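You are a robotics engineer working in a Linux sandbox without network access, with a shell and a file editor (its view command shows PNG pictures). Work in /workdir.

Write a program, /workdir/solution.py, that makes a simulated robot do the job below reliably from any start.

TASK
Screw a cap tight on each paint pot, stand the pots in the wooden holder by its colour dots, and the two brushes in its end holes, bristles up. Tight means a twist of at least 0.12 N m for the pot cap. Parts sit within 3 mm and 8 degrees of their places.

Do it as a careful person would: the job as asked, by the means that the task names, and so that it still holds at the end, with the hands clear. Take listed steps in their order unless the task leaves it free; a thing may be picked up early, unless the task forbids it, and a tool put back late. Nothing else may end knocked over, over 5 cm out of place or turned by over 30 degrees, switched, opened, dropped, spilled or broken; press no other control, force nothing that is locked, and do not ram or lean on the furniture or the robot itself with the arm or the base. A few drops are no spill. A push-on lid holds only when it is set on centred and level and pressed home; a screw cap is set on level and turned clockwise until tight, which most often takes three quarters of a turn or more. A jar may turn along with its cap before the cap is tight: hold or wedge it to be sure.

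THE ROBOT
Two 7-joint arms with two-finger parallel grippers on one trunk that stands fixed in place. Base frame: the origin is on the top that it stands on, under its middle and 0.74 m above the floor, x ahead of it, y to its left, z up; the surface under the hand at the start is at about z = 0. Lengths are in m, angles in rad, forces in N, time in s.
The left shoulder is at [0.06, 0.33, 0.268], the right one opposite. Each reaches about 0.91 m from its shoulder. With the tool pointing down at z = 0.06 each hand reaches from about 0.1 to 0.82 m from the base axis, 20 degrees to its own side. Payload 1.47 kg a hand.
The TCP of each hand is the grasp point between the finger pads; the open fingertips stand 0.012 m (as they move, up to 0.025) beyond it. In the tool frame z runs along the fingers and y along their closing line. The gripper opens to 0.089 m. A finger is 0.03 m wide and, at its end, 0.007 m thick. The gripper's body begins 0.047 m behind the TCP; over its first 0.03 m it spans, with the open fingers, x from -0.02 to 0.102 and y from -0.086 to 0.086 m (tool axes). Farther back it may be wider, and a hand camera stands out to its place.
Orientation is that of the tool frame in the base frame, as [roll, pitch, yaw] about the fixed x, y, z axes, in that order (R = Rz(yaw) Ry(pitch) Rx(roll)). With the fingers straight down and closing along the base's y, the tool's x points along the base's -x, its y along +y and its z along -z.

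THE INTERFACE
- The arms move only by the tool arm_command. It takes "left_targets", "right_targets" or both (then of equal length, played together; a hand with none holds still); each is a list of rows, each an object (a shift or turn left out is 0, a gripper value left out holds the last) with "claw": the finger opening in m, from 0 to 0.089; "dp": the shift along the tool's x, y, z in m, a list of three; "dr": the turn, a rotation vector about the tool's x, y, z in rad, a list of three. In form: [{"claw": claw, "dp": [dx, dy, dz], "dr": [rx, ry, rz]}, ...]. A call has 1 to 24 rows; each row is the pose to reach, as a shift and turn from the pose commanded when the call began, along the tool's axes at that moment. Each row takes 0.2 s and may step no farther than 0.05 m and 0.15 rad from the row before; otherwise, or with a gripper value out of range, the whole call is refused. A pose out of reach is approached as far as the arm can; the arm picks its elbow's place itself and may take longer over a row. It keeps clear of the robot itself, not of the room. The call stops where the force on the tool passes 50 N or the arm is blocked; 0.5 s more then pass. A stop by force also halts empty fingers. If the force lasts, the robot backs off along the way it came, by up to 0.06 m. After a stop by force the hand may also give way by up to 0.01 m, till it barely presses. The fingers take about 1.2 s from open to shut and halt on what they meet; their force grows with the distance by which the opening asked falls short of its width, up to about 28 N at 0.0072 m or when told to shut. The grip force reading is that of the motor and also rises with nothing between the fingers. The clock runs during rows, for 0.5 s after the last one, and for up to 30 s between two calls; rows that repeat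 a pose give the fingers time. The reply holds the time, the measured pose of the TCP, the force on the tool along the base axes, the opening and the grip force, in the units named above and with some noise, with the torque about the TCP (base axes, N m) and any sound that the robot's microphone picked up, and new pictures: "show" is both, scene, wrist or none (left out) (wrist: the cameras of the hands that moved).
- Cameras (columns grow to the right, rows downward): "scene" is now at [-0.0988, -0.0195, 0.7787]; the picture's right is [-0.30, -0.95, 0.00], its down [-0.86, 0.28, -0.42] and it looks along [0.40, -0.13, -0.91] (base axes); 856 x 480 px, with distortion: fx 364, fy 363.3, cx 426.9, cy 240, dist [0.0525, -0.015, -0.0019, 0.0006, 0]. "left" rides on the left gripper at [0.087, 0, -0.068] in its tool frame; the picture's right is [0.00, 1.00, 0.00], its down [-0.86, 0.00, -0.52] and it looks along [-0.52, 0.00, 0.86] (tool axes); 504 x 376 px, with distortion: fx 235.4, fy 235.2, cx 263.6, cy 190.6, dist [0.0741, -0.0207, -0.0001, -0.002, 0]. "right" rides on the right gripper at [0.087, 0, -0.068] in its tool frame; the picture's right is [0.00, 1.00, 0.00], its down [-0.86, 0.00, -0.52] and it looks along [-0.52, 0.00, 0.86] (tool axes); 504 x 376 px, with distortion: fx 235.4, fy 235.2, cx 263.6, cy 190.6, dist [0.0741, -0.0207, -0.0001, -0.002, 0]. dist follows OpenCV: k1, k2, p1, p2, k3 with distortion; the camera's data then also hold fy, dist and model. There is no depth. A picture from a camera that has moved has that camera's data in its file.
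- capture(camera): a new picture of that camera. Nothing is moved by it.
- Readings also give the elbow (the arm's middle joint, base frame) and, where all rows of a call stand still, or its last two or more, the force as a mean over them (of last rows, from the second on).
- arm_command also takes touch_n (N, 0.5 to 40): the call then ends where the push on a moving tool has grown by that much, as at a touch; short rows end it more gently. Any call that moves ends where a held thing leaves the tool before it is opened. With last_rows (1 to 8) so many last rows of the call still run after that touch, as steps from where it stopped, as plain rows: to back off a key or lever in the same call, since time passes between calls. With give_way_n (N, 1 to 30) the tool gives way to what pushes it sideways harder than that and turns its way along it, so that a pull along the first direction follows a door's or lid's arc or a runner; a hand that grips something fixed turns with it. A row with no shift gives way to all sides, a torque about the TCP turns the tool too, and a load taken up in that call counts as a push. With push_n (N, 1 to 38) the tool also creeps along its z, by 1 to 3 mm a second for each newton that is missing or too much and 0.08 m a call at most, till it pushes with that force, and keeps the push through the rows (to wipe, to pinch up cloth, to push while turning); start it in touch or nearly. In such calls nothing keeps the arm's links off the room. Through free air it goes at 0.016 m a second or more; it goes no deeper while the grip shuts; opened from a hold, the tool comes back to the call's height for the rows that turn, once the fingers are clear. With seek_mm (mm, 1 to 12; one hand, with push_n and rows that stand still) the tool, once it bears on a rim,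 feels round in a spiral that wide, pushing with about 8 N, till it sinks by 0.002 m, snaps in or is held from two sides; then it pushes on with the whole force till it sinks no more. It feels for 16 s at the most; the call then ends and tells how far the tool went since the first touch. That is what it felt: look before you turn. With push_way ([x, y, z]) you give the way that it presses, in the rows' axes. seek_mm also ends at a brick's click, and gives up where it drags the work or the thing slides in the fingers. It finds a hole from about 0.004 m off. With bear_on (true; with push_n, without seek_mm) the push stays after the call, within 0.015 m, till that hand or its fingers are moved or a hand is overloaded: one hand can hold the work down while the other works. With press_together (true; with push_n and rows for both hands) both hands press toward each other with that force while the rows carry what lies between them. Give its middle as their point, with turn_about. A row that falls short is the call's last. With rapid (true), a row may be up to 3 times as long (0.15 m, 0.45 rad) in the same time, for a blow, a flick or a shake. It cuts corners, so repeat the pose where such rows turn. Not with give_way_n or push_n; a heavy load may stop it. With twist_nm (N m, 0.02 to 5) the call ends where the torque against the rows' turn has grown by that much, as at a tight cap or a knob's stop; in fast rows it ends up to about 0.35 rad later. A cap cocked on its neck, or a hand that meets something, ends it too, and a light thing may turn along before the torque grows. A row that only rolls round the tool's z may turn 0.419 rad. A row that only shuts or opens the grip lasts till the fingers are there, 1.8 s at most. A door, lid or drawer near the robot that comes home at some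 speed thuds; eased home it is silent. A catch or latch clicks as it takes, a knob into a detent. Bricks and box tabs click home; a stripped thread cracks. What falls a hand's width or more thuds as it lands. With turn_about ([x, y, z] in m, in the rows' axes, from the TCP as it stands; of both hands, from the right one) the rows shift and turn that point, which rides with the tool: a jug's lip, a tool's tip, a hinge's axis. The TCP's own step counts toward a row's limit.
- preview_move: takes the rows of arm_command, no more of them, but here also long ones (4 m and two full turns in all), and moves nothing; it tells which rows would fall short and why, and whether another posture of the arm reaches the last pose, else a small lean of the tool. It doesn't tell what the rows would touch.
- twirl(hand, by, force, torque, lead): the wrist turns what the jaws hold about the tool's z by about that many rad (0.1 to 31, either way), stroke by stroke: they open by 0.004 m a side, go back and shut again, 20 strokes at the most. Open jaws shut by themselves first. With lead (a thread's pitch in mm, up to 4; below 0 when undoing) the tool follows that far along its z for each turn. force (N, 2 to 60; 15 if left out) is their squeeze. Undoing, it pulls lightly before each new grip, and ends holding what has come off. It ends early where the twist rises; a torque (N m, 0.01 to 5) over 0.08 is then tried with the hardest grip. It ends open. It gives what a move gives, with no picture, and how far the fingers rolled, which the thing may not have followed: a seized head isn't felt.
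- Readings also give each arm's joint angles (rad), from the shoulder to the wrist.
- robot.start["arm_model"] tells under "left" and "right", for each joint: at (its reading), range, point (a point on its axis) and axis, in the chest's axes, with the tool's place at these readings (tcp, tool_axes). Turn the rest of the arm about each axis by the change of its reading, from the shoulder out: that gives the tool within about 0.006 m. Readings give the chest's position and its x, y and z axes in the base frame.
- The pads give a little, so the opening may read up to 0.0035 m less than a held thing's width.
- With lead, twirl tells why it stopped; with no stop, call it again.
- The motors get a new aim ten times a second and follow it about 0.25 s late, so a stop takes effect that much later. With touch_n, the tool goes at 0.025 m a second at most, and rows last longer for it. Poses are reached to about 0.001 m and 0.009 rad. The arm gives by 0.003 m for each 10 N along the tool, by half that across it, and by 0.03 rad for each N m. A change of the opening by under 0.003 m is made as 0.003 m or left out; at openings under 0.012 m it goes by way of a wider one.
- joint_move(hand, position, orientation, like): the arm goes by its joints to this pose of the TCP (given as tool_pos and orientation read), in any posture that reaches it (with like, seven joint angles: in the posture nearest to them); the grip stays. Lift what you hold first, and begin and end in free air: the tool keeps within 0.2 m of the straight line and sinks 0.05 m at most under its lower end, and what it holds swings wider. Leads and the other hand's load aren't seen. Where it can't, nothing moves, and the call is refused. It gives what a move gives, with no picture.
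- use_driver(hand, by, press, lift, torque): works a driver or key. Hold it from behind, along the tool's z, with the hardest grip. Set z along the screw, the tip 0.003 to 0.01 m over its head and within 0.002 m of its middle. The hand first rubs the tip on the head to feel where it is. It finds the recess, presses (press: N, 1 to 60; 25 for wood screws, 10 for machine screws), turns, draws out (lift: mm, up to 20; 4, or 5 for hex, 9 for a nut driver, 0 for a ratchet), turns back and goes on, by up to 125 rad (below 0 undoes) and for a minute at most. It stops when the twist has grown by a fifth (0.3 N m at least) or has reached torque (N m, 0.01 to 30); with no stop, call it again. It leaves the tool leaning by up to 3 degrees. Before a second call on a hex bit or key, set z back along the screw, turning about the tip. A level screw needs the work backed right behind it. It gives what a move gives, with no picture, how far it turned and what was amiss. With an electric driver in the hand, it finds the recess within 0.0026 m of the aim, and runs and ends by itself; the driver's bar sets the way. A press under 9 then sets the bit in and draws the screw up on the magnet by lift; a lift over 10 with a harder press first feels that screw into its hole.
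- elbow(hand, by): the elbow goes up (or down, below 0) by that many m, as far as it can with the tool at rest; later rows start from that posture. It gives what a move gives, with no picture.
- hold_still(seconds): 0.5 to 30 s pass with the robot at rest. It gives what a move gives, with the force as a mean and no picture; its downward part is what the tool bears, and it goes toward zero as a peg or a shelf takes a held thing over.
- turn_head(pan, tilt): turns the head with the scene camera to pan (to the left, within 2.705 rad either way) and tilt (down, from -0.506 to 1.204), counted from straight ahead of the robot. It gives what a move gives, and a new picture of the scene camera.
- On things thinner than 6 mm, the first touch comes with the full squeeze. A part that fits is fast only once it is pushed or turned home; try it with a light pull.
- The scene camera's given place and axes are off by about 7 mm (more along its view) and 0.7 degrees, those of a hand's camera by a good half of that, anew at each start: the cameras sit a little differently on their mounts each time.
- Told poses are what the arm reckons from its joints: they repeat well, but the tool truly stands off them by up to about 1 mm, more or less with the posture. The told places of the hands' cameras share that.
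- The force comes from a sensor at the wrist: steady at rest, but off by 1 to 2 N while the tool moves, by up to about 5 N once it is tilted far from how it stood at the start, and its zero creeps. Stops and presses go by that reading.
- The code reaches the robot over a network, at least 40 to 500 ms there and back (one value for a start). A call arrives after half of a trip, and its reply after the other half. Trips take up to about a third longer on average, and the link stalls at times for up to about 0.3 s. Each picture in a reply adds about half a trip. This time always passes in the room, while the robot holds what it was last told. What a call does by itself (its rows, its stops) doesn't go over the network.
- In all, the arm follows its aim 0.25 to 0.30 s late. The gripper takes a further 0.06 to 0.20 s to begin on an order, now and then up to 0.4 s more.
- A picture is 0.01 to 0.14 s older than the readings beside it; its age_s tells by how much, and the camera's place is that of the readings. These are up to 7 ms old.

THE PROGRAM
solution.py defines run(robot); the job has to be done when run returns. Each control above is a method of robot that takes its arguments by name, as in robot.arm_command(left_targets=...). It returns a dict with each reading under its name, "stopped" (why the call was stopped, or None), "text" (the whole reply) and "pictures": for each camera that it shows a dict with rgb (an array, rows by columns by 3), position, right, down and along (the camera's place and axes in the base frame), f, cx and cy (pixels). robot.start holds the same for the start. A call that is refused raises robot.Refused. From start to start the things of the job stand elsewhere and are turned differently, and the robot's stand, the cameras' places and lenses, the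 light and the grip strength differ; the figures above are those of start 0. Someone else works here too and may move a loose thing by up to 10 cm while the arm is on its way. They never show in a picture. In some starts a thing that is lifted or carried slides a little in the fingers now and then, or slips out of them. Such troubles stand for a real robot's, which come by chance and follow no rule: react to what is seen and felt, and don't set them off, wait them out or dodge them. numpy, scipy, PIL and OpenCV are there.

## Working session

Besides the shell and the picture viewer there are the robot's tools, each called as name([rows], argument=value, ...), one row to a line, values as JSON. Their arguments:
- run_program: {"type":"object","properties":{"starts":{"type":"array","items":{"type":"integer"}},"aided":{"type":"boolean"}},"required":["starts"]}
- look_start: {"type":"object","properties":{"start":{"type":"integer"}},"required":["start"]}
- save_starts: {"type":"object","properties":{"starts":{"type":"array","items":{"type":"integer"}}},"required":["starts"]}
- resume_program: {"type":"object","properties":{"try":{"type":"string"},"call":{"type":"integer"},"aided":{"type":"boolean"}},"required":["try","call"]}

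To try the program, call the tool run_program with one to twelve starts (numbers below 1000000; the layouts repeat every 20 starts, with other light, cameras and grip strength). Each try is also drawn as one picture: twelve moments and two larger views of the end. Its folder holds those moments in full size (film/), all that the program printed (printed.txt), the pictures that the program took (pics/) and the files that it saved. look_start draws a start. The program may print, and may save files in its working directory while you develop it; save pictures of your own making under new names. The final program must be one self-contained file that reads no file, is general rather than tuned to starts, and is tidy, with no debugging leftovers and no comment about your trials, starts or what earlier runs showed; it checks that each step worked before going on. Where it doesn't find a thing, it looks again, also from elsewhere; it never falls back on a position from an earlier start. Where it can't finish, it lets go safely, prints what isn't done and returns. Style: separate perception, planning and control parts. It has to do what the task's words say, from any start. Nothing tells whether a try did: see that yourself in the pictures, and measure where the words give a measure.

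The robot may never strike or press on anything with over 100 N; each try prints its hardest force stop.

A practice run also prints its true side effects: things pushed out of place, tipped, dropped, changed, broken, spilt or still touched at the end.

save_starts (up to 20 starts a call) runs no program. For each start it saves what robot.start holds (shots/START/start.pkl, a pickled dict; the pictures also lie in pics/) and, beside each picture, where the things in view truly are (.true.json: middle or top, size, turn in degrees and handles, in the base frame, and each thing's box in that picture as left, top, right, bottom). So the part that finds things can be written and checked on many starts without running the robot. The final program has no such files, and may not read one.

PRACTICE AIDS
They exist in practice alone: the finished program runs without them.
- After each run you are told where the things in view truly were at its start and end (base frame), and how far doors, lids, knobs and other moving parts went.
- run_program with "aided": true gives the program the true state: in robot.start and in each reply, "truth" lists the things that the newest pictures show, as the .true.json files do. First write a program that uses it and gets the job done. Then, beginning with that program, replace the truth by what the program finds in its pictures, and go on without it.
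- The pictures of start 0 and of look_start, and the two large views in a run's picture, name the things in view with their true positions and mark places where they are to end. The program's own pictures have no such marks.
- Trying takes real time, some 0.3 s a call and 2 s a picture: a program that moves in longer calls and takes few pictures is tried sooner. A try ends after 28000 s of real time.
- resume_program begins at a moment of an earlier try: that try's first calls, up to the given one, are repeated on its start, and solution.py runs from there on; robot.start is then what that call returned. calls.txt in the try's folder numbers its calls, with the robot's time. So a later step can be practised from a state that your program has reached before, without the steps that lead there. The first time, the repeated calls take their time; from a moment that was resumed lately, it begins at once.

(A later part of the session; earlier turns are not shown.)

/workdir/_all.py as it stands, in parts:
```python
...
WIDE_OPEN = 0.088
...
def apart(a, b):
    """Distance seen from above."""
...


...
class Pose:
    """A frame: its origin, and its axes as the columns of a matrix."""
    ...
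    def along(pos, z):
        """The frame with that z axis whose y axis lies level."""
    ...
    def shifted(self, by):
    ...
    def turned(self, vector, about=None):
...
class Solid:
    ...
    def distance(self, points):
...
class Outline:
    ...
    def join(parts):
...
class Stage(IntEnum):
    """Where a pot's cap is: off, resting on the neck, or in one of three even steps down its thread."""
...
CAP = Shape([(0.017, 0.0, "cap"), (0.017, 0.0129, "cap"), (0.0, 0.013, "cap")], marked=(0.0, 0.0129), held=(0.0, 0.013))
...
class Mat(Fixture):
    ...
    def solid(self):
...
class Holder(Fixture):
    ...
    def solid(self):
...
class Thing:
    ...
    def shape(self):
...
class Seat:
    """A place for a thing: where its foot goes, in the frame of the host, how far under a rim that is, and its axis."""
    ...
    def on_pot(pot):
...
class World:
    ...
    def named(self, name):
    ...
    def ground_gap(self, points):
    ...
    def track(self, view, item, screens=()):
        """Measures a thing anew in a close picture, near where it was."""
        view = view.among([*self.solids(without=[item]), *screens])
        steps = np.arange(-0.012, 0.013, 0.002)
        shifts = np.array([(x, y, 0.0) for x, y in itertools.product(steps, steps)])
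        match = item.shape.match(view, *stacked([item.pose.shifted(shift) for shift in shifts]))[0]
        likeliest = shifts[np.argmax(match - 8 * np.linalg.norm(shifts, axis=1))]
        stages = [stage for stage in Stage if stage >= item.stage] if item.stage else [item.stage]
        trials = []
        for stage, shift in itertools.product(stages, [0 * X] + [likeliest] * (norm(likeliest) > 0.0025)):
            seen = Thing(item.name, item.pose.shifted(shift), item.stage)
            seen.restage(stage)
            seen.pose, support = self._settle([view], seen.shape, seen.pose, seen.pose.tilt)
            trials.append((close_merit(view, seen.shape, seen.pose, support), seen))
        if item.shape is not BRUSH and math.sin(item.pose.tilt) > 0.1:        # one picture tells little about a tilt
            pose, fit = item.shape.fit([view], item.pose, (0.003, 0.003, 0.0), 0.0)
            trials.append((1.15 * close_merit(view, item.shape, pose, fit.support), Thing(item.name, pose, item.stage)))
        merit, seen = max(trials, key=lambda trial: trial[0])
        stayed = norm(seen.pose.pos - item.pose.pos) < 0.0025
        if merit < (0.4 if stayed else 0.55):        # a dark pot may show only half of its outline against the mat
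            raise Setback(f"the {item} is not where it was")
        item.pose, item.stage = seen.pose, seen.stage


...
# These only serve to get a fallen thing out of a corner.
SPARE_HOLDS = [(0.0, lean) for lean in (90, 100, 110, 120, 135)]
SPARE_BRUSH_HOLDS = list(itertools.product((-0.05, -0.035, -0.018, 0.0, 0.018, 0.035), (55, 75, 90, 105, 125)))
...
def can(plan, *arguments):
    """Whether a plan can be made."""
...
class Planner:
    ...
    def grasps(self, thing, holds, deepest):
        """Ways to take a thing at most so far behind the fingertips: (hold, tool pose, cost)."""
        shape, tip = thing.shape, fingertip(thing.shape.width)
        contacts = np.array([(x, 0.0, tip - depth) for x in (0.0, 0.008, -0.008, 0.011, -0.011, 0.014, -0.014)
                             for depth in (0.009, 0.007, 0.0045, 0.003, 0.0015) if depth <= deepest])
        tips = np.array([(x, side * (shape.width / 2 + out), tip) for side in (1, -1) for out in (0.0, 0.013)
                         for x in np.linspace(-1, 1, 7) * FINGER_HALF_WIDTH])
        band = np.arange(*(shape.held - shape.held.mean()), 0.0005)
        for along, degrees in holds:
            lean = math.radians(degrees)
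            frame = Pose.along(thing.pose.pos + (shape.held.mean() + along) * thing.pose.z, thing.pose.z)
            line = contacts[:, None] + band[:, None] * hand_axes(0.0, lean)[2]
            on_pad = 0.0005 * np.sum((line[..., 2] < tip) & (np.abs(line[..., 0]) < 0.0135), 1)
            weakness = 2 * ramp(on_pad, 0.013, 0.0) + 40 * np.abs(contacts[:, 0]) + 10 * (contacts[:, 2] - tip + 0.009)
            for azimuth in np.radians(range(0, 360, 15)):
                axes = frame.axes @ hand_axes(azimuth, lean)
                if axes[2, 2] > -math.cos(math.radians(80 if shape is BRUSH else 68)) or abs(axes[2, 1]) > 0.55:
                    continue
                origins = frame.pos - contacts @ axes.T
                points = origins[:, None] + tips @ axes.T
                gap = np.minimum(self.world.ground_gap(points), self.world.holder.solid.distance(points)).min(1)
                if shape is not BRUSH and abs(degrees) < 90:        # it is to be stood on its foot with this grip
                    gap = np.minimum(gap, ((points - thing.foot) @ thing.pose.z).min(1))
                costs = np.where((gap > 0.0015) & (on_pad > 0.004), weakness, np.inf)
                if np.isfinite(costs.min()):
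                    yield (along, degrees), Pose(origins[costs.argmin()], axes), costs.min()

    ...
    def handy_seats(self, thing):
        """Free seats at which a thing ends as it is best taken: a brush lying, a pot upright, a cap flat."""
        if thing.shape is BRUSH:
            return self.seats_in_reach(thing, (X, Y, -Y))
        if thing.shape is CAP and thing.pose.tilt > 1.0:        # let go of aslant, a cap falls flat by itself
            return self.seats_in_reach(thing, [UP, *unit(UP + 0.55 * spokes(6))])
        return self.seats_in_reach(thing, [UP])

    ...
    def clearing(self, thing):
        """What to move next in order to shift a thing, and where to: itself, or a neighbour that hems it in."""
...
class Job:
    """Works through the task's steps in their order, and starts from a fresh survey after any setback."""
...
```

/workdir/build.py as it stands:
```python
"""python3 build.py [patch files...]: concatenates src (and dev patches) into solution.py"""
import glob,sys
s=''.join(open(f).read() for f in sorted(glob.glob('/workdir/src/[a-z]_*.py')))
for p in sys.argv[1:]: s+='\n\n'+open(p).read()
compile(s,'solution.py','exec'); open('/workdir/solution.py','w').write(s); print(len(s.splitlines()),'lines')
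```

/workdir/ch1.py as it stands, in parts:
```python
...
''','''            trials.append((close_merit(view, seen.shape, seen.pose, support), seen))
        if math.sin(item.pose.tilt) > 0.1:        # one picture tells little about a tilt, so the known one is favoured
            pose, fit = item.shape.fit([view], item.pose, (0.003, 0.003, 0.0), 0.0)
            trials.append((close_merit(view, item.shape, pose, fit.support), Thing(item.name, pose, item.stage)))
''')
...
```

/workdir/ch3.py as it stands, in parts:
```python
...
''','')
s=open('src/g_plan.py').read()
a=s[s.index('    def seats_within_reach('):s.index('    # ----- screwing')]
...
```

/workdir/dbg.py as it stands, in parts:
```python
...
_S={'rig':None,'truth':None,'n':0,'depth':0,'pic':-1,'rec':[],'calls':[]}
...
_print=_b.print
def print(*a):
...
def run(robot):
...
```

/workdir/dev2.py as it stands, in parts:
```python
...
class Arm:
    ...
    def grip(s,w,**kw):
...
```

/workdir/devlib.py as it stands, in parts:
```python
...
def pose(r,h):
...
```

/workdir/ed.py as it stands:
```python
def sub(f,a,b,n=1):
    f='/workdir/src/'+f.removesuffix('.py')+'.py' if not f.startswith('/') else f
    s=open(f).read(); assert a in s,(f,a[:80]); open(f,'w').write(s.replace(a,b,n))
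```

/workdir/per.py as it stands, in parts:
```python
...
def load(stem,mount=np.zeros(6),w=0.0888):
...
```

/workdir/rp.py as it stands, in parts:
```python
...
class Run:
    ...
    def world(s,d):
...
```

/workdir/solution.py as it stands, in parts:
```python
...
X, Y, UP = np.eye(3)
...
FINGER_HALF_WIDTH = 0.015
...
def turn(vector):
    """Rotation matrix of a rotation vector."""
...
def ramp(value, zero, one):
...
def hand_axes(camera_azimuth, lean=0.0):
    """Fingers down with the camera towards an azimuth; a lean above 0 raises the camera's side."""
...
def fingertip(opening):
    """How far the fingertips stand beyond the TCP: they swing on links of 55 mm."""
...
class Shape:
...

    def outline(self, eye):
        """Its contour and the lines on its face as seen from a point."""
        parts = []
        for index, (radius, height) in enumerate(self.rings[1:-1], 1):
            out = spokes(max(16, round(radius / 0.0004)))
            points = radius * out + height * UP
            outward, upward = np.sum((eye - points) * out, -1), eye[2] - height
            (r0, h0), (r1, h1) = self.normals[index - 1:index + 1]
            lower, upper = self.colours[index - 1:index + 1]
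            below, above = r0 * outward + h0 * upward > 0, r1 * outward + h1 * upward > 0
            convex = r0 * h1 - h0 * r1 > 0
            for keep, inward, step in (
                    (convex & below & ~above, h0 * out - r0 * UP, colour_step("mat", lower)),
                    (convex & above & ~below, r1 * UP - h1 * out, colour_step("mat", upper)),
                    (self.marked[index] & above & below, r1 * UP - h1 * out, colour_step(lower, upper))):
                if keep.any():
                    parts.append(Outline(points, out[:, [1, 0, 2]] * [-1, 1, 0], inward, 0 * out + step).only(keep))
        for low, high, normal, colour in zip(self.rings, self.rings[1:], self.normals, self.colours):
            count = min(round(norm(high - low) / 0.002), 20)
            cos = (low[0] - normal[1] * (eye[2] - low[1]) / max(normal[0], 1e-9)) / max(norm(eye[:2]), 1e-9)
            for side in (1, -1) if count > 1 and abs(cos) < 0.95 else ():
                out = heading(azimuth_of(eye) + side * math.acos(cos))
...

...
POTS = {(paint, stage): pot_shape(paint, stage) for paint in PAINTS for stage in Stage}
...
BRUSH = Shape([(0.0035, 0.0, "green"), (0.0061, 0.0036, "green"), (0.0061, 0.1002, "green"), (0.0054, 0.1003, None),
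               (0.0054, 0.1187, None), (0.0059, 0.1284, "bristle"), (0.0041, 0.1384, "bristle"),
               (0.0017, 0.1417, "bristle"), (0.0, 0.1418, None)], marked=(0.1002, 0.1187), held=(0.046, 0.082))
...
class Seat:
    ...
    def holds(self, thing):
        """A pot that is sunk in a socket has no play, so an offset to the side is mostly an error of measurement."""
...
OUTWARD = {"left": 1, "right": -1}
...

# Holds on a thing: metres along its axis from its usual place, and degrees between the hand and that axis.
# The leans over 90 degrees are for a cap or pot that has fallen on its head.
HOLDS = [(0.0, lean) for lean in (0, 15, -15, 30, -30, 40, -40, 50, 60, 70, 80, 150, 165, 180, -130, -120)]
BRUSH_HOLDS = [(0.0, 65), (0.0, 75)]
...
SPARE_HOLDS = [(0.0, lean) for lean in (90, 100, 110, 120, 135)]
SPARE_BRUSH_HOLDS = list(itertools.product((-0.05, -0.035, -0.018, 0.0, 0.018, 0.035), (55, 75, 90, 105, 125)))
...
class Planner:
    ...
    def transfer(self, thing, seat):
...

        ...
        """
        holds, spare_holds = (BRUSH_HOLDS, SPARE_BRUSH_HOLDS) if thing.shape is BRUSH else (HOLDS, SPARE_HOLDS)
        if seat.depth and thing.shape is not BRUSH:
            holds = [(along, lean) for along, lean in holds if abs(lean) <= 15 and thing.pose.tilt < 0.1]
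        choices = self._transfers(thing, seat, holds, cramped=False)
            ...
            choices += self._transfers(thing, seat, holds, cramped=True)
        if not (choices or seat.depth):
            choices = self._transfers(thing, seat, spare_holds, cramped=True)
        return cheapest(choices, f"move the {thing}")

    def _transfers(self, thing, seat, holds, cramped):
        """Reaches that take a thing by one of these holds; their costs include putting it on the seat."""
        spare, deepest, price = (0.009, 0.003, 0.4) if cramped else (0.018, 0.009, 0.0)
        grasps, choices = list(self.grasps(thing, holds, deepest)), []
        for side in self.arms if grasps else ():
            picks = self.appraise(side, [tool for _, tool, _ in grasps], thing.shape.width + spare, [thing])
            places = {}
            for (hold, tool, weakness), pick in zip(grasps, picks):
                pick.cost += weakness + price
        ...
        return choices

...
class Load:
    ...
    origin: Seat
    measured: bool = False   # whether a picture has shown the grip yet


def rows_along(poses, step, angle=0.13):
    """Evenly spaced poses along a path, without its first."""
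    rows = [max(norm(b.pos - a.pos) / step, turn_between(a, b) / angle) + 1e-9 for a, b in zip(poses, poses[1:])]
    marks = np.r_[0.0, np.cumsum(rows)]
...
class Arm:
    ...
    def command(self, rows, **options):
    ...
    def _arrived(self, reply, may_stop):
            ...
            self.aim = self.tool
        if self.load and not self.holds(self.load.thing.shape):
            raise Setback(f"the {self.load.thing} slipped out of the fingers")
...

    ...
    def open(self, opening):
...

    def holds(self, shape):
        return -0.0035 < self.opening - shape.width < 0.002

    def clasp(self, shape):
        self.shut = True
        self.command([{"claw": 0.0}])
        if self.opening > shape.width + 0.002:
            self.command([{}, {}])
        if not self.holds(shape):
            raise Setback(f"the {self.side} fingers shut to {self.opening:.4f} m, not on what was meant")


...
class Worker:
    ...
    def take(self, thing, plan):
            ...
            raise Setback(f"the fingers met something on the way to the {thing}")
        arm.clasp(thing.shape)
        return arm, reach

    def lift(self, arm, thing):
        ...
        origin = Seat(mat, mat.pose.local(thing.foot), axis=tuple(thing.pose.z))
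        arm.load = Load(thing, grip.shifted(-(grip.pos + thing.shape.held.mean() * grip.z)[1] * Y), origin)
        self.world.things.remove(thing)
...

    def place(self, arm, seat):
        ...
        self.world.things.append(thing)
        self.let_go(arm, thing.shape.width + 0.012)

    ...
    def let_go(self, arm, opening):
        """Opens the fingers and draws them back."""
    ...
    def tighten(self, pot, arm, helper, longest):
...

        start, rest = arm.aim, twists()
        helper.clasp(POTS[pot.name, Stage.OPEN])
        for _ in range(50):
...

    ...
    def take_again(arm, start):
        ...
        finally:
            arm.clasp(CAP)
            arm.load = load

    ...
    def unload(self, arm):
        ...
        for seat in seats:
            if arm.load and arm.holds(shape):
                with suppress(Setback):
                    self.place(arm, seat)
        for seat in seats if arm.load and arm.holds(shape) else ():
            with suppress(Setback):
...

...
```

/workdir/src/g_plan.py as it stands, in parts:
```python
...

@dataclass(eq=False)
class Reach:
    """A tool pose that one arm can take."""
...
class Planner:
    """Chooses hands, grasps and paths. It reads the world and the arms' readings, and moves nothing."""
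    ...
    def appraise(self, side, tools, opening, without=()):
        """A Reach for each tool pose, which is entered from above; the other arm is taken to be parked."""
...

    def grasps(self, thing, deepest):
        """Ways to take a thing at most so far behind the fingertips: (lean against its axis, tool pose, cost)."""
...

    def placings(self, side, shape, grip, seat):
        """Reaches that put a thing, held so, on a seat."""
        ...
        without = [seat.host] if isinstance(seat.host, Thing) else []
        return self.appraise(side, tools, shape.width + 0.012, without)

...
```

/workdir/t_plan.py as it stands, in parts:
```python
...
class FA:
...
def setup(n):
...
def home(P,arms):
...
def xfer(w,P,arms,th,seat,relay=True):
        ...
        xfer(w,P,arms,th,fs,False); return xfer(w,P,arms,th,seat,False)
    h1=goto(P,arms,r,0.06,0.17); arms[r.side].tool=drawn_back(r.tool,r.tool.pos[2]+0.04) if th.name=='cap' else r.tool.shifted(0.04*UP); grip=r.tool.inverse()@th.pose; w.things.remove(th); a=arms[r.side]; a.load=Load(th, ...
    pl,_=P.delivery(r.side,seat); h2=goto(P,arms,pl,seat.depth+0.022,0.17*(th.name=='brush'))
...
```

View /workdir/m.png

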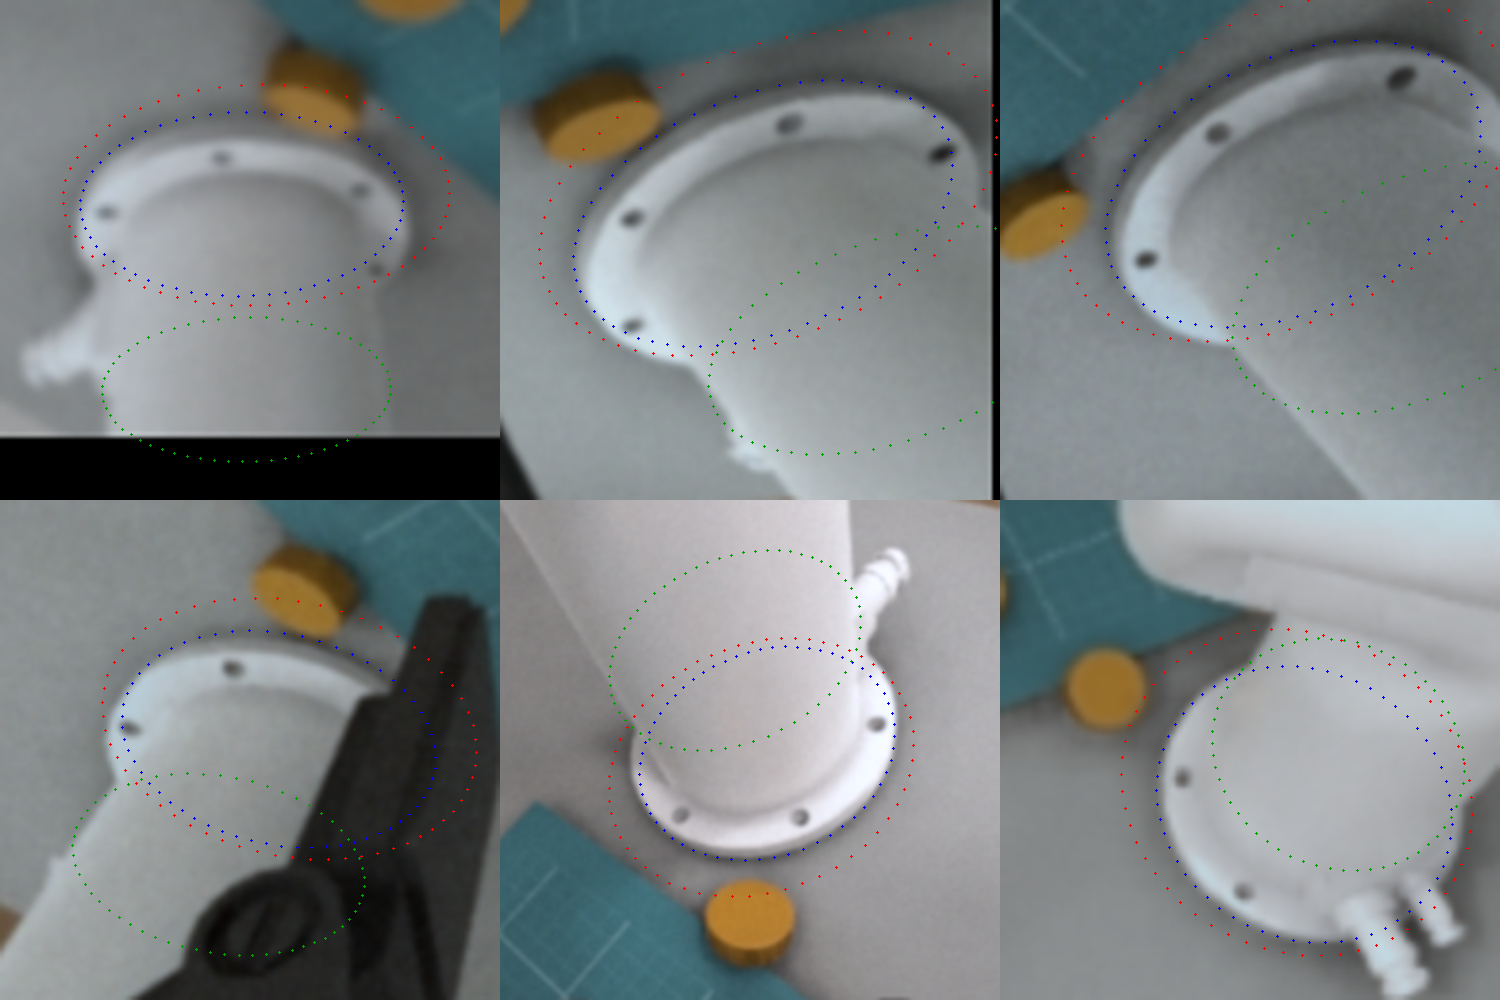

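```bash
cd /workdir && head -c 1800 p_prev.py; echo ...; for f in t_keep3.py t_keep5.py; do echo "== $f"; head -c 1500 $f; done; grep -n "column = " src_bak[1-8]/*.py | cut -c1-200; ls runs/*/*.pkl | grep -v rec.pkl | head
```

```text
import re
def run(robot):
    w=Worker(robot); W=w.world; P=w.planner
    H=np.array([0.307,-0.125])
    W.mat=Mat(level_pose(H[0]+0.105,H[1],MAT_TOP),0.064); W.holder=Holder(level_pose(H[0],H[1],HOLDER_TOP),list(PAINTS))
    P.choose_parks()
    t=math.radians(21); cap=Thing('cap',Pose.along(np.array([0.137,-0.27,0.012]),np.array([-math.sin(t),0,math.cos(t)])))
    W.things.append(cap)
    for s in w.arms: w.park(s)
    F=open('log.txt','w'); tip=fingertip(0.034)
    for side in w.arms:
        arm=w.arms[side]; arm.open(0.046)
        hover=Pose(np.array([0.24,-0.22,0.17]),hand_axes(-2.6,0.8))
        q=P.chains[side].posture([hover])[0][0]
        arm.jump(hover,q)
        for lean in (60,70,80):
          for az in (15,30,45):
            for x,depth in ((-0.011,0.003),(-0.014,0.003)):
              for op in (0.052,0.043):
                axes=cap.pose.axes@hand_axes(math.radians(az),math.radians(lean))
                tool=Pose(cap.pose.pos-axes@np.array([x,0,tip-depth]),axes)
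                steps=[arm.aim.inverse()@p for p in (tool.shifted(-0.06*tool.z),tool)]
                r=robot.preview_move(**{side+'_targets':[{'claw':op,'dp':s.pos.tolist(),'dr':turn_of(s.axes).tolist()} for s in steps]})
                qq,c=P.chains[side].posture([tool]); gr,gap=P.gaps(side,qq,hand_spheres(op),P.parks[OTHER[side]].joints,[cap])
                m=re.search(r'\(row (\d): ([^;]*); short by ([\d.]+)',r['text'])
                print(side,lean,az,x,op,'tilt %.0f'%(180-math.degrees(tool.tilt)),'c %.1f gr %.1f gap %.1f'%(c[0],gr[0]*1e3,gap[0]*1e3),(m[1],m[2][-14:],m[3]) if m else 'OK',file=F,flush=True)
        arm.jump(P.parks[side].tool,P.parks[side].joints)
...
== t_keep3.py
from t_keep import *
hs=hand_spheres(0.052); nf=len(hs)-len(HAND_BODY)
B=[s for s in S if 'body' in s['why'] and abs(s['tg'][1])>0.1]
C=np.array([s['tool'].place(hs[:,:3])-s['tg'] for s in B])
def gaps(cyl):
    g=np.min([Solid(level_pose(x,0,(lo+hi)/2),(r,r,(hi-lo)/2),True).distance(C) for x,r,lo,hi in cyl],0)-hs[:,3]
    return g.min(1),g.argmin(1)>=nf
def rep(cyl):
    g,body=gaps(cyl); print(cyl,'\n  fingers',body.size-body.sum(),np.percentile(g[~body],[2,10,50,90,98])*1e3,'body',np.percentile(g[body],[2,10,50,90,98])*1e3)
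rep([(0,0.066,0,0.02),(0,0.056,0,0.33)])
for x in (0,0.005,0.01):
  for r in (0.07,0.075,0.08):
    rep([(x,r,0,0.09),(0,0.062,0,0.33)])
rep([(0.007,0.071,0,0.11),(0.007,0.078,0.035,0.09),(0,0.064,0,0.33)])
# other arm
w,P,arms=setup(7)
out=[]
for s in S:
    if 'other' not in s['why']: continue
    ch=P.chains[s['side']]; q,c=ch.posture([s['tool']])
    if not np.isfinite(c[0]): continue
    cc,r=ch.spheres(q,hs); (o,),orr=P.chains[OTHER[s['side']]].spheres(s['oq'][None],np.r_[HAND_BODY,FINGERS_BULK])
    d=np.linalg.norm(cc[0][:,None]-o,axis=-1)-r[:,None]-orr; i,j=np.unravel_index(d.argmin(),d.shape); out.append((d.min()*1e3,i-len(hs),j-len(o)))
out=np.array(sorted(out)); print(np.percentile(out[:,0],[2,10,50,90,98])); print(out.round().astype(int).T)
== t_keep5.py
from t_keep import *
from t_dbg import who
hs=hand_spheres(0.052)
w,P,arms=setup(7); w.things=[]; w.rests=[]; w.holder.pose=level_pose(5,5,0)
print([P.chains[s].forward(P.parks[s].joints[None])[3][0,1] for s in arms])
from collections import defaultdict
G=defaultdict(list)
for s in S:
    q,c=P.chains[s['side']].posture([s['tool']])
    k=(s['side'],float(s['tg'][1]),s['why'][-9:])
    if not np.isfinite(c[0]): G[k].append(-0.099); continue
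    g=P.gaps(s['side'],q,hs,s['oq'])[1][0]; G[k].append(g)
    if g>0.012: print(k,'%.0f'%(g*1e3),s['tool'].pos*1e3,'tilt %.0f'%(180-np.degrees(s['tool'].tilt)),q[0].round(1),who(P,s['side'],q[0],hs,s['oq']))
for k,v in G.items():
    v=np.array(v); f=v[v>-0.099]; print(k,len(v),len(f),np.percentile(f,[10,50,90,100])*1e3 if len(f) else '')
src_bak1/f_chain.py:53:        self.column = [Solid(level_pose(*at_height(self.shoulder, height / 2)), (radius, radius, height / 2), True)
src_bak2/f_chain.py:53:        self.column = [Solid(level_pose(*at_height(self.shoulder, height / 2)), (radius, radius, height / 2), True)
src_bak3/f_chain.py:54:        self.column = [Solid(level_pose(*at_height(self.shoulder, height / 2)), (radius, radius, height / 2), True)
src_bak4/f_chain.py:56:        self.column = [Solid(level_pose(*at_height(self.shoulder + ahead * X, top / 2)), (radius, radius, top / 2), True)
src_bak5/f_chain.py:57:        self.column = [Solid(level_pose(*at_height(self.shoulder + ahead * X, top / 2)), (radius, radius, top / 2), True)
src_bak6/f_chain.py:58:        self.column = [Solid(level_pose(*at_height(self.shoulder + ahead * X, top / 2)), (radius, radius, top / 2), True)
src_bak7/f_chain.py:58:        self.column = [Solid(level_pose(*at_height(self.shoulder + ahead * X, half[2])), half, cylinder=True)
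src_bak8/f_chain.py:58:        self.column = [Solid(level_pose(*at_height(self.shoulder + ahead * X, half[2])), half, cylinder=True)
runs/020_start7/prev.pkl
```

```bash
cd /workdir && python3 - <<'E'
from ed import sub
sub('g_plan','''        if thing.shape is CAP and thing.pose.tilt > 1.0:        # let go of aslant''','''        if thing.shape is CAP:        # let go of aslant''')
sub('g_plan','''SPARE_HOLDS = [(0.0, lean) for lean in (90, 100, 110, 120, 135)]''','''SPARE_HOLDS = [(0.0, lean) for lean in (65, 75, 85, 90, 100, 110, 120, 135)]''')
sub('g_plan','''                gap = np.minimum(self.world.ground_gap(points), self.world.holder.solid.distance(points)).min(1)
''','''                gap = np.min([self.world.ground_gap(points)] + [solid.distance(points) for solid in fixed], (0, 2))
''')
sub('g_plan','''        band = np.arange(*(shape.held - shape.held.mean()), 0.0005)
''','''        band = np.arange(*(shape.held - shape.held.mean()), 0.0005)
        fixed = [self.world.holder.solid, *self.world.rests]
''')
E
python3 build.py; cat > t_marg.py <<'E'
from t_plan import *
from multiprocessing import Pool
def job(n):
    w,P,arms=setup(n); rng=np.random.default_rng(n); out=[]
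    for cap in w.named('cap'):
        if cap.pose.pos[0]>0.2: continue
        p0=cap.pose; res=[]
        for k in range(6):
            cap.pose=p0.shifted(rng.normal(size=3)*[.0012,.0012,.0003]).turned(rng.normal(size=3)*0.025*(p0.tilt>0.1)); cap.pose=Pose.along(cap.pose.pos,cap.pose.z)
            pot=min((t for t in w.things if t.stage==Stage.OPEN),key=lambda t:apart(t.pose.pos,p0.pos))
            if can(P.transfer,cap,Seat.on_pot(pot)): res.append('d'); continue
            try: it,seat=P.clearing(cap); res.append('N' if it is not cap else 'r' if seat.axis[2]>0.99 else 'A')
            except Setback: res.append('X')
        cap.pose=p0
        if set(res)&set('NAX'): out.append('L%d %s t%.0f %s'%(n,(p0.pos*1e3).round(),np.degrees(p0.tilt),''.join(res)))
    return out
if __name__=='__main__':
    with Pool(2) as p: print('\n'.join(sum(p.map(job,range(20),1),[])))
E
time python3 t_marg.py
```

```text
2235 lines
L7 [ 137. -270.   12.] t21 rrNrAr
real	3m25.243s
user	6m19.712s
sys	0m0.723s
```

```bash
cd /workdir && python3 - <<'E'
from ed import sub
s=open('src/g_plan.py').read()
a=s.index('# Holds on a thing'); b=s.index('@dataclass(eq=False)\nclass Reach')
s=s[:a]+'''
@dataclass(frozen=True)
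class Hold:
    """A way to take a thing; the angles are in degrees."""
    lean: float              # between the hand and the thing's axis
    along: float = 0.0       # how far along that axis from the usual place
    roll: float = 0.0        # of the hand about itself: at a right angle, the fingers take the thing by its ends


def holds_on(shape):
    """The usual holds on a thing, then lists of spare ones that only serve to get it out of a corner."""
    if shape is BRUSH:
        places = (-0.05, -0.035, -0.018, 0.0, 0.018, 0.035)
        return [Hold(65), Hold(75)], [Hold(lean, along) for lean in (55, 75, 90, 105, 125) for along in places]
    on_head = (150, 165, 180, -130, -120)
    return ([Hold(lean) for lean in (0, 15, -15, 30, -30, 40, -40, 50, 60, 70, 80, *on_head)],
            [Hold(lean) for lean in (65, 75, 85, 90, 100, 110, 120, 135)],
            [Hold(90, -shape.held.mean(), roll) for roll in (90, -90)])


'''+s[b:]
a=s.index('    def grasps('); b=s.index('    def placings(')
s=s[:a]+'''    def grasps(self, thing, hold, deepest):
        """Tool poses, with their costs, that take a thing by a hold, at most so far behind the fingertips."""
        shape, fixed = thing.shape, [self.world.holder.solid, *self.world.rests]
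        frame = Pose.along(thing.pose.pos + (shape.held.mean() + hold.along) * thing.pose.z, thing.pose.z)
        hand = hand_axes(0.0, math.radians(hold.lean)) @ turn(math.radians(hold.roll) * UP)
        width = shape.span(hand[2])
        tip = fingertip(width)
        contacts = np.array([(x, 0.0, tip - depth) for x in (0.0, 0.008, -0.008, 0.011, -0.011, 0.014, -0.014)
                             for depth in (0.009, 0.007, 0.0045, 0.003, 0.0015) if depth <= deepest])
        tips = np.array([(x, side * (width / 2 + out), tip) for side in (1, -1) for out in (0.0, 0.013)
                         for x in np.linspace(-1, 1, 7) * FINGER_HALF_WIDTH])
        band = contacts[:, None] + np.arange(*(shape.held - shape.held.mean()), 0.0005)[:, None] * hand[2]
        on_pad = 0.0005 * np.sum((band[..., 2] < tip) & (np.abs(band[..., 0]) < 0.0135), 1)
        weakness = 2 * ramp(on_pad, 0.013, 0.0) + 40 * np.abs(contacts[:, 0]) + 10 * (contacts[:, 2] - tip + 0.009)
        for azimuth in np.radians(range(0, 360, 15)):
            axes = frame.axes @ turn(azimuth * UP) @ hand
            if axes[2, 2] > -math.cos(math.radians(80 if shape is BRUSH else 68)) or abs(axes[2, 1]) > 0.55:
                continue
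            origins = frame.pos - contacts @ axes.T
            points = origins[:, None] + tips @ axes.T
            gap = np.min([self.world.ground_gap(points)] + [solid.distance(points) for solid in fixed], (0, 2))
            if shape is not BRUSH and abs(hold.lean) < 90:        # it is to be stood on its foot with this grip
                gap = np.minimum(gap, ((points - thing.foot) @ thing.pose.z).min(1))
            costs = np.where((gap > 0.0015) & (on_pad > 0.004), weakness, np.inf)
            if np.isfinite(costs.min()):
                yield Pose(origins[costs.argmin()], axes), costs.min()

'''+s[b:]
open('src/g_plan.py','w').write(s)
sub('g_plan','return self.appraise(side, tools, shape.width + 0.012, without)','return self.appraise(side, tools, shape.span(grip.z) + 0.012, without)')
sub('g_plan','''        holds, spare_holds = (BRUSH_HOLDS, SPARE_BRUSH_HOLDS) if thing.shape is BRUSH else (HOLDS, SPARE_HOLDS)
''','''        holds, *spares = holds_on(thing.shape)
''')
sub('g_plan','''[(along, lean) for along, lean in holds if abs(lean) <= 15 and thing.pose.tilt < 0.1]''','''[hold for hold in holds if abs(hold.lean) <= 15 and thing.pose.tilt < 0.1]''')
sub('g_plan','''        if not (choices or seat.depth):
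            choices = self._transfers(thing, seat, spare_holds, cramped=True)
''','''        for holds in () if seat.depth else spares:
            choices = choices or self._transfers(thing, seat, holds, cramped=True)
''')
sub('g_plan','''        grasps, choices = list(self.grasps(thing, holds, deepest)), []
        for side in self.arms if grasps else ():
            picks = self.appraise(side, [tool for _, tool, _ in grasps], thing.shape.width + spare, [thing])
            places = {}
''','''        grasps, choices = [(hold, *grasp) for hold in holds for grasp in self.grasps(thing, hold, deepest)], []
        tools = [tool for _, tool, _ in grasps]
        for side in self.arms if tools else ():
            picks = self.appraise(side, tools, thing.shape.span(thing.pose.z @ tools[0].axes) + spare, [thing])
            places = {}
''')
sub('c_shape','''    def outline(self, eye):
''','''    def span(self, axis):
        """Its width between the fingers, given its axis in the tool's frame."""
        return self.length if abs(axis[1]) > 0.7 else self.width

    def outline(self, eye):
''')
sub('h_arm','''# whether a picture has shown the grip yet
''','''# whether a picture has shown the grip yet

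    @property
    def width(self):
        return self.thing.shape.span(self.grip.z)
''')
sub('h_arm','if self.load and not self.holds(self.load.thing.shape):','if self.load and not self.loaded:')
sub('h_arm','''    def holds(self, shape):
        return -0.0035 < self.opening - shape.width < 0.002

    def clasp(self, shape):
''','''    def holds(self, width):
        return -0.0035 < self.opening - width < 0.002

    @property
    def loaded(self):
        """Whether the fingers still hold what they took."""
        return self.load is not None and self.holds(self.load.width)

    def clasp(self, width):
''')
sub('h_arm','''        if self.opening > shape.width + 0.002:
            self.command([{}, {}])
        if not self.holds(shape):''','''        if self.opening > width + 0.002:
            self.command([{}, {}])
        if not self.holds(width):''')
sub('i_work','arm.clasp(thing.shape)','arm.clasp(thing.shape.span(thing.pose.z @ goal.axes))')
sub('i_work','grip.shifted(-(grip.pos + thing.shape.held.mean() * grip.z)[1] * Y)','grip.shifted(-grip.pos[1] * Y)')
sub('i_work','self.let_go(arm, thing.shape.width + 0.012)','self.let_go(arm, arm.load.width + 0.012)')
sub('i_work','helper.clasp(POTS[pot.name, Stage.OPEN])','helper.clasp(POTS[pot.name, Stage.OPEN].width)')
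sub('i_work','arm.clasp(CAP)','arm.clasp(CAP.width)')
sub('i_work','if arm.load and arm.holds(shape):','if arm.loaded:')
sub('i_work','for seat in seats if arm.load and arm.holds(shape) else ():','for seat in seats if arm.loaded else ():')
sub('/workdir/t_plan.py','a.opening=th.shape.width','a.opening=a.load.width')
E
python3 build.py; python3 lint.py; grep -n "clasp(\|holds(" solution.py | cut -c1-130
cat > t_m3.py <<'E'
from rp import *
from t_plan import FA,desc,xfer,home
np.set_printoptions(precision=2,suppress=True,linewidth=200)
R=Run(sys.argv[1]); r=[x for x in R.rec if x['what']=='track' and x['n']>int(sys.argv[2])][0]; w=R.world(r['world'])
st=pickle.load(open('shots/7/start.pkl','rb'))
arms={s:FA(np.zeros(7),None) for s in OUTWARD}; P=Planner(st,w,arms); home(P,arms)
th=w.named(sys.argv[3])[0]; print(th.pose.pos*1e3,th.pose.z)
for k in range(3):
    if th.pose.tilt<0.1: break
    home(P,arms); t=time.process_time(); it,seat=P.clearing(th); print(it,seat.axis,'%.0f s'%(time.process_time()-t)); xfer(w,P,arms,it,seat,False)
E
python3 t_m3.py 034_start427 200 yellow; (python3 t_plan.py 0 3 15 | sed 's/ [0-9.]*s$//' > o1.txt); diff o1.txt o2.txt | head -20
```

```text
2259 lines
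undefined []
unused []
attrs? []
long []
801:    def holds(self, thing):
914:        return [thing for thing in self.things if any(seat.holds(thing) for seat in seats)]
1773:    def holds(self, width):
1779:        return self.load is not None and self.holds(self.load.width)
1781:    def clasp(self, width):
1786:        if not self.holds(width):
1943:        arm.clasp(thing.shape.span(thing.pose.z @ goal.axes))
2094:        helper.clasp(POTS[pot.name, Stage.OPEN].width)
2113:            arm.clasp(CAP.width)
2207:            if not (pot and seat.holds(pot)):
2211:        loose = [brush for brush in world.named("brush") if not any(seat.holds(brush) for seat in seats)]
2213:            if not any(seat.holds(brush) for brush in world.named("brush")):
[369.51 -72.88  25.26] [-0.33  0.94  0.03]
yellow pot (np.float64(0.9238795325112867), np.float64(0.3826834323650898), np.float64(0.0)) 6 s
  yellow pot [369.51 -72.88] t88 r az19 tilt2 c1.85 o55 Jh0.17 g [ 0.   -0.   20.12] -> r az-67 tilt0 c0.04 o58 h0.11  0.4s
yellow pot (np.float64(0.0), np.float64(0.0), np.float64(1.0)) 6 s
  yellow pot [222.43  54.49] t90 l az23 tilt20 c3.06 o52 Jh0.17 g [-15.65   0.    21.09] -> l az-105 tilt70 c2.02 o46 Jh0.17  1.1s
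```

```bash
cd /workdir && cat p_resume.py; grep -n "DROP yellow" -A8 runs/034_start427/log.txt | cut -c1-150; sed -n 118,126p runs/034_start427/calls.txt | cut -c1-100
```

```text
def _run(robot):
    st=dict(robot.start)
    if 'arm_model' not in st: _print('no arm model',list(st)); st['arm_model']=_pk.load(open('/workdir/shots/0/start.pkl','rb'))['arm_model']
    st['pictures']={s:robot.capture(camera=s)['pictures'][s] for s in ('left','right')}; _S['pic']+=2
    robot.start=st
    j=Job(robot); j.tight={'yellow','orange'}; j.PATIENCE=4
    nxt=j.next_step
    j.next_step=lambda: None if 'red' in j.tight and not any(c not in j.world.handy_caps() for c in j.world.named('cap')) else nxt()
    j.run()
81: 229.1 #123    >>> DROP yellow pot at [ 374.9 -118.6  124.8]
82- 230.8 #124    SOUND heard: thud
83- 232.4 #125  >>> setback while trying to tighten the yellow pot: dropped
84- 232.4 #125  recover 
85- 232.4 #125    withdraw 
86- 232.4 #125    unload 
87- 232.4 #125    withdraw 
88- 233.5 #126      travel r [ 340.2 -570.1  250. ] az0 tilt0 c0.00 o88 q[-0.7 -0.4  0.   2.3 -0.   1.2 -0.7]
89- 238.1 #128  survey 
118 220.1 s arm_command
119 221.2 s arm_command
120 222.8 s arm_command
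121 224.4 s arm_command
122 227.3 s joint_move
123 229.1 s arm_command
124 230.8 s arm_command
125 232.4 s arm_command
126 233.5 s arm_command
```

```bash
cd /workdir && cat > p_resume.py <<'E'
def _run(robot):
    st=dict(robot.start)
    if 'arm_model' not in st: _print('no arm model',list(st)); st['arm_model']=_pk.load(open('/workdir/shots/0/start.pkl','rb'))['arm_model']
    st['pictures']={s:robot.capture(camera=s)['pictures'][s] for s in ('left','right')}; _S['pic']+=2
    robot.start=st
    j=Job(robot); j.PATIENCE=4
    for a in j.worker.arms.values(): a.open(WIDE_OPEN)
    nxt=j.next_step
    j.next_step=lambda: None if 'yellow' in j.tight else nxt()
    j.run()
E
python3 build.py dbg.py p_resume.py
```

```text
2368 lines
```

resume_program(try="034_start427", call=128, aided=true)

```text
start 427: the program ran to its end; ended at 496 s after 121 calls; force stops 0; side effects: none; picture: runs/035_start427/film.png
truly, at the start (base frame, m): paint pot middle [0.409, -0.159, 0.031], turned -90.0 degrees; paint pot middle [0.381, 0.049, 0.031], turned 127.0 degrees; paint pot middle [0.409, -0.296, 0.031], turned -97.0 degrees; paint pot middle [0.409, -0.091, 0.031], turned -80.0 degrees; paint pot middle [0.409, -0.227, 0.031], turned -103.0 degrees; paint pot middle [0.409, -0.022, 0.031], turned -74.0 degrees; chubby brush middle [0.308, 0.11, 0.025], turned -90.0 degrees; chubby brush middle [0.308, -0.36, 0.025], turned -90.0 degrees; pot cap middle [0.15, 0.031, 0.016], turned -51.0 degrees; pot cap middle [0.181, -0.04, 0.016], turned -166.0 degrees; pot cap middle [0.239, -0.094, 0.016], turned 160.0 degrees; pot cap middle [0.138, -0.211, 0.012], turned 173.0 degrees; pot cap middle [0.201, -0.232, 0.016], turned 134.0 degrees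; pot cap middle [0.137, -0.27, 0.012], turned 4.0 degrees; paints leaflet middle [0.571, -0.125, 0.142], turned -90.0 degrees; paints project board middle [0.412, -0.125, 0.013], turned -90.0 degrees
truly, at the end (base frame, m): paint pot middle [0.436, 0.114, 0.031], turned -45.0 degrees; paint pot middle [0.381, 0.049, 0.031], turned 127.0 degrees; paint pot middle [0.409, -0.296, 0.031], turned -97.0 degrees; paint pot middle [0.409, -0.09, 0.031], turned -80.0 degrees; paint pot middle [0.409, -0.227, 0.031], turned -103.0 degrees; paint pot middle [0.409, -0.022, 0.031], turned -74.0 degrees; chubby brush middle [0.308, 0.11, 0.025], turned -90.0 degrees; chubby brush middle [0.308, -0.36, 0.025], turned -90.0 degrees; pot cap middle [0.15, 0.031, 0.016], turned -51.0 degrees; pot cap middle [0.181, -0.04, 0.016], turned -166.0 degrees; pot cap middle [0.239, -0.094, 0.016], turned 160.0 degrees; pot cap middle [0.436, 0.114, 0.049], turned 41.0 degrees; pot cap middle [0.201, -0.232, 0.016], turned 134.0 degrees; pot cap middle [0.137, -0.27, 0.012], turned 4.0 degrees; blue tape gun middle [0.263, 0.577, 0.029], turned 5.0 degrees
496 not done: cap the orange pot; tighten the orange pot; cap the red pot; tighten the red pot; cap the pink pot; tighten the pink pot; cap the blue pot; tighten the blue pot
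```

```bash
cd /workdir && cp -r src src_bak10 && python3 build.py && cat t_tk2.py | head -30; python3 - <<'E'
from rp import *
R=Run('034_start431')
print([(r['n'],r['view']['pic']) for r in R.rec if r['what']=='track' and 940<r['n']<1010])
E
```

```text
2259 lines
from rp import *
import cv2
R=Run(sys.argv[1]); ims=[]
for p in sys.argv[2:]:
    r=R.at(int(p),'track'); w=R.world(r['world']); t=w.things[r['item']]; v=R.view(r['view']); sc=[Solid(Pose(*p),h,True) for p,h in r['screens']]
    view=v.among([*w.solids(without=[t]),*sc])
    pose,s=w._settle([view],t.shape,t.pose,t.pose.tilt); print('settle',t.pose.pos*1e3,pose.pos*1e3,np.degrees(pose.tilt),s,close_merit(view,t.shape,pose,s))

    im=cv2.imread(R.files[r['view']['pic']]+'.png'); c=v.project(t.pose.pos[None])[0].astype(int)
    ims.append(cv2.resize(cv2.getRectSubPix(im,(120,120),(float(c[0]),float(c[1]))),None,fx=5,fy=5,interpolation=cv2.INTER_CUBIC))
cv2.imwrite('m.png',np.hstack(ims))
[(949, 199), (974, 209), (1000, 219), (1003, 220)]
```

```bash
cd /workdir && sed -i 's/(120,120)/(240,240)/; s/fx=5,fy=5/fx=2.2,fy=2.2/' t_tk2.py && python3 t_tk2.py 034_start431 199 209 219 | cut -c1-160
```

```text
settle [362.84 128.55  19.47] [359.94 129.88  17.49] 96.05503898735243 0.5485344827586206 0.5233107229516625
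settle [362.8  128.67  19.31] [360.69 126.6   15.1 ] 90.00000000248795 0.5689655172413793 0.5392381825729055
settle [362.93 128.74  19.27] [362.94 128.46  15.1 ] 90.0000000049196 0.6982758620689655 0.6622199248879211
```

View /workdir/m.png

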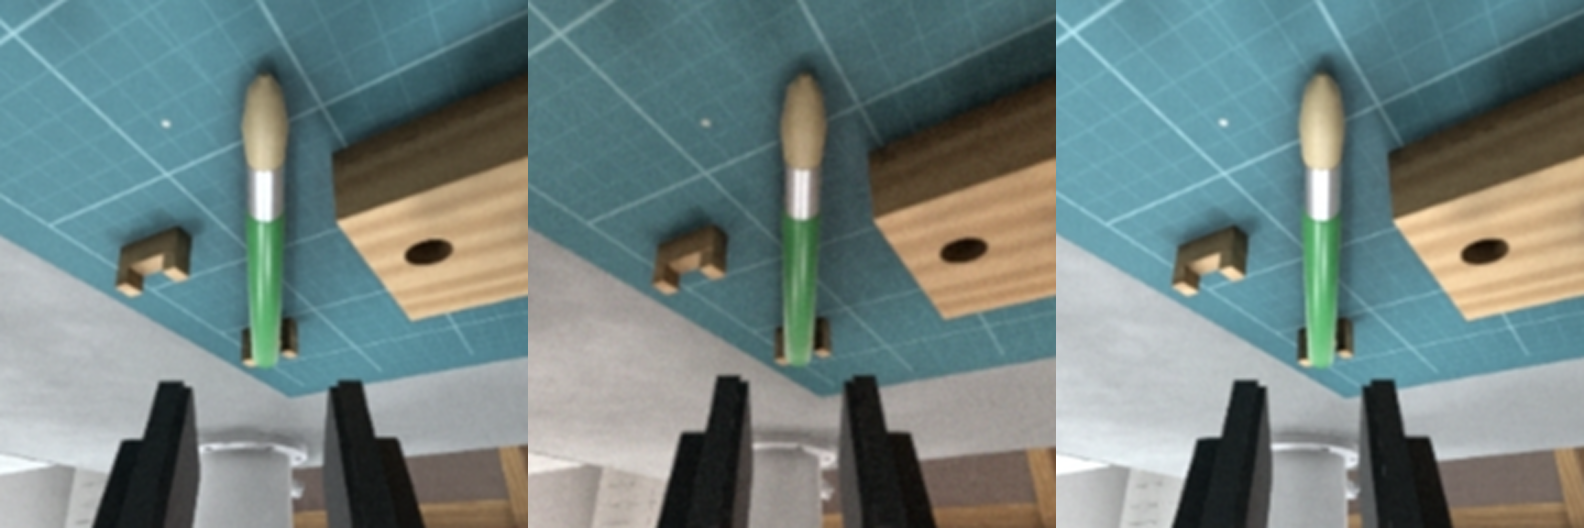

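```bash
cd /workdir && cat t_rp.py | head -40; python3 - <<'E'
from ed import sub
sub('e_world','''        if item.shape is not BRUSH and math.sin(item.pose.tilt) > 0.1:        # one picture tells little about a tilt
            pose, fit = item.shape.fit([view], item.pose, (0.003, 0.003, 0.0), 0.0)
''','''        if math.sin(item.pose.tilt) > 0.1:        # one picture tells little about a tilt
            pose, fit = item.shape.fit([view], item.pose, (0.003, 0.003, 0.0), (0.0, 0.0, 0.1 * (item.shape is BRUSH)))
''')
E
python3 build.py; time python3 t_rp.py track 0 034_start431 034_start429 034_start433 034_start438 032_start301 032_start302 2>&1 | cut -c1-170 | tail -30
```

```text
"""python3 t_rp.py track|grip [shift mm] runs... : replays the close looks"""
from rp import *
from multiprocessing import Pool
what=sys.argv[1]; PERT=float(sys.argv[2]); names=sys.argv[3:]
def truth_of(name,shape,pose,truth):
    key={'cap':'cap','brush':'brush'}.get(name,'paint pot'); c=pose.pos
    if name in PAINTS: c=pose.pos+(0.02195-shape.length/2)*pose.z
    T=[x for x in truth if key in x['name']]
    if not T: return None
    x=min(T,key=lambda x:norm(np.array(x['centre'])-c))
    C=[y for y in truth if 'cap' in y['name'] and norm(np.subtract(y['centre'],x['centre']))<0.03]
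    return (c-x['centre'])*1e3,x.get('tilt'),(1e3*norm(np.subtract(C[0]['centre'],x['centre'])) if C and name in PAINTS else 0)
def old_stage(st,name): return st if st!=2 or not name.startswith('017') else (1 if what=='track' else 4)
def one(name):
    R=Run(name); out=[]; last=None; rng=np.random.default_rng(1)
    for r in R.rec:
        if r['what']=='track' and r['item'] is not None and not r['screens']: last=None
        if r['what']!=what or r.get('item',0) is None: continue
        if (name=='017_start9' and 47<r['view']['pic']<55) or (name,r['view']['pic']) in (('017_start9',97),('017_start9',98),('017_start22',79),('017_start22',80),('017_start22',81)): continue
        v=R.view(r['view']); t0=time.process_time()
        if what=='track':
            r['world']['things']=[(n,p,old_stage(s,name)) for n,p,s in r['world']['things']]
            w=R.world(r['world']); t=w.things[r['item']]; t.pose=t.pose.shifted(PERT*1e-3*heading(rng.uniform(0,6.28)))
            try: w.track(v,t,[Solid(Pose(*p),h,True) for p,h in r['screens']]); ok=True
            except Setback as e: ok=False
            e=truth_of(t.name,t.shape,t.pose,r['truth']); out.append((name,v._pic,t.name,t.stage and int(t.stage),ok,np.degrees(t.pose.tilt),e,time.process_time()-t0))
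        else:
            k=r['shape']; k=k if isinstance(k,str) else (k[0],old_stage(k[1],name)); sh=shape_of(k); g0=Pose(*r['grip']); a=rng.uniform(0,6.28)
            g1=g0.shifted(PERT*1e-3*np.array([np.cos(a),0,np.sin(a)])) if PERT>=0 else g0.turned(np.radians(PERT)*np.sign(np.cos(a))*Y,g0.pos+sh.held.mean()*g0.z)
            meas=r.get('measured',last is not None and last[0]==k and last[1]); g=grip_in_view(v,sh,g1,meas); last=(k,True); P=v.tool@g; nm=k if isinstance(k,str) else k[0]
            e=truth_of(nm,sh,P,r['truth']); nm2=nm; out.append((name,v._pic,nm,None,norm(g.pos-g0.pos)<0.002 and angle_between(g.z,g0.z)<0.05,np.degrees(P.tilt),e,time.process_time()-t0))
    return out
if __name__=='__main__':
    with Pool(2) as p: res=sum(p.map(one,names),[])
    bad=0
    for n,p,nm,st,ok,tilt,e,dt in res:
        if e is None: continue
        if not ok or norm(e[0][:2])>2.2 or abs(e[0][2])>2 or abs(tilt-e[1])>3.5:
            bad+=1
            if bad<=int(os.environ.get('N',30)): print(n,p,nm,st,'' if ok else 'FAIL/CHANGED','t%.0f'%tilt,e[0],'true tilt',e[1],'capz %.0f'%e[2])
2259 lines
034_start431 199 brush None  t96 [-1.35  1.89  0.47] true tilt 95 capz 0
034_start431 219 brush None  t95 [-1.24  1.9   0.27] true tilt 95 capz 0
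034_start431 220 brush None  t90 [-0.05  1.03 -3.9 ] true tilt 95 capz 0
034_start429 119 brush None  t90 [-2.34  0.89 -0.3 ] true tilt 90 capz 0
034_start429 140 brush None  t90 [-2.18  0.46 -0.3 ] true tilt 90 capz 0
034_start429 141 brush None  t90 [-2.23  0.42 -0.3 ] true tilt 90 capz 0
cap 49 rms [0.51 0.88 0.61]
brush 31 rms [1.36 0.87 0.8 ]
pot 240 rms [0.64 0.87 0.21]
bad 6 of 320 time 0.13
[((1, 21), 12), ((1, 22), 36), ((2, 19), 3), ((2, 20), 6), ((2, 21), 24), ((3, 18), 1), ((3, 19), 31), ((3, 20), 3), ((4, 17), 1), ((4, 18), 49)]
real	0m24.086s
user	0m44.670s
sys	0m0.477s
```

```bash
cd /workdir && rm -rf src_bak10 && cp -r src src_bak10 && python3 build.py && python3 lint.py
```

```text
2259 lines
undefined []
unused []
attrs? []
long []
```

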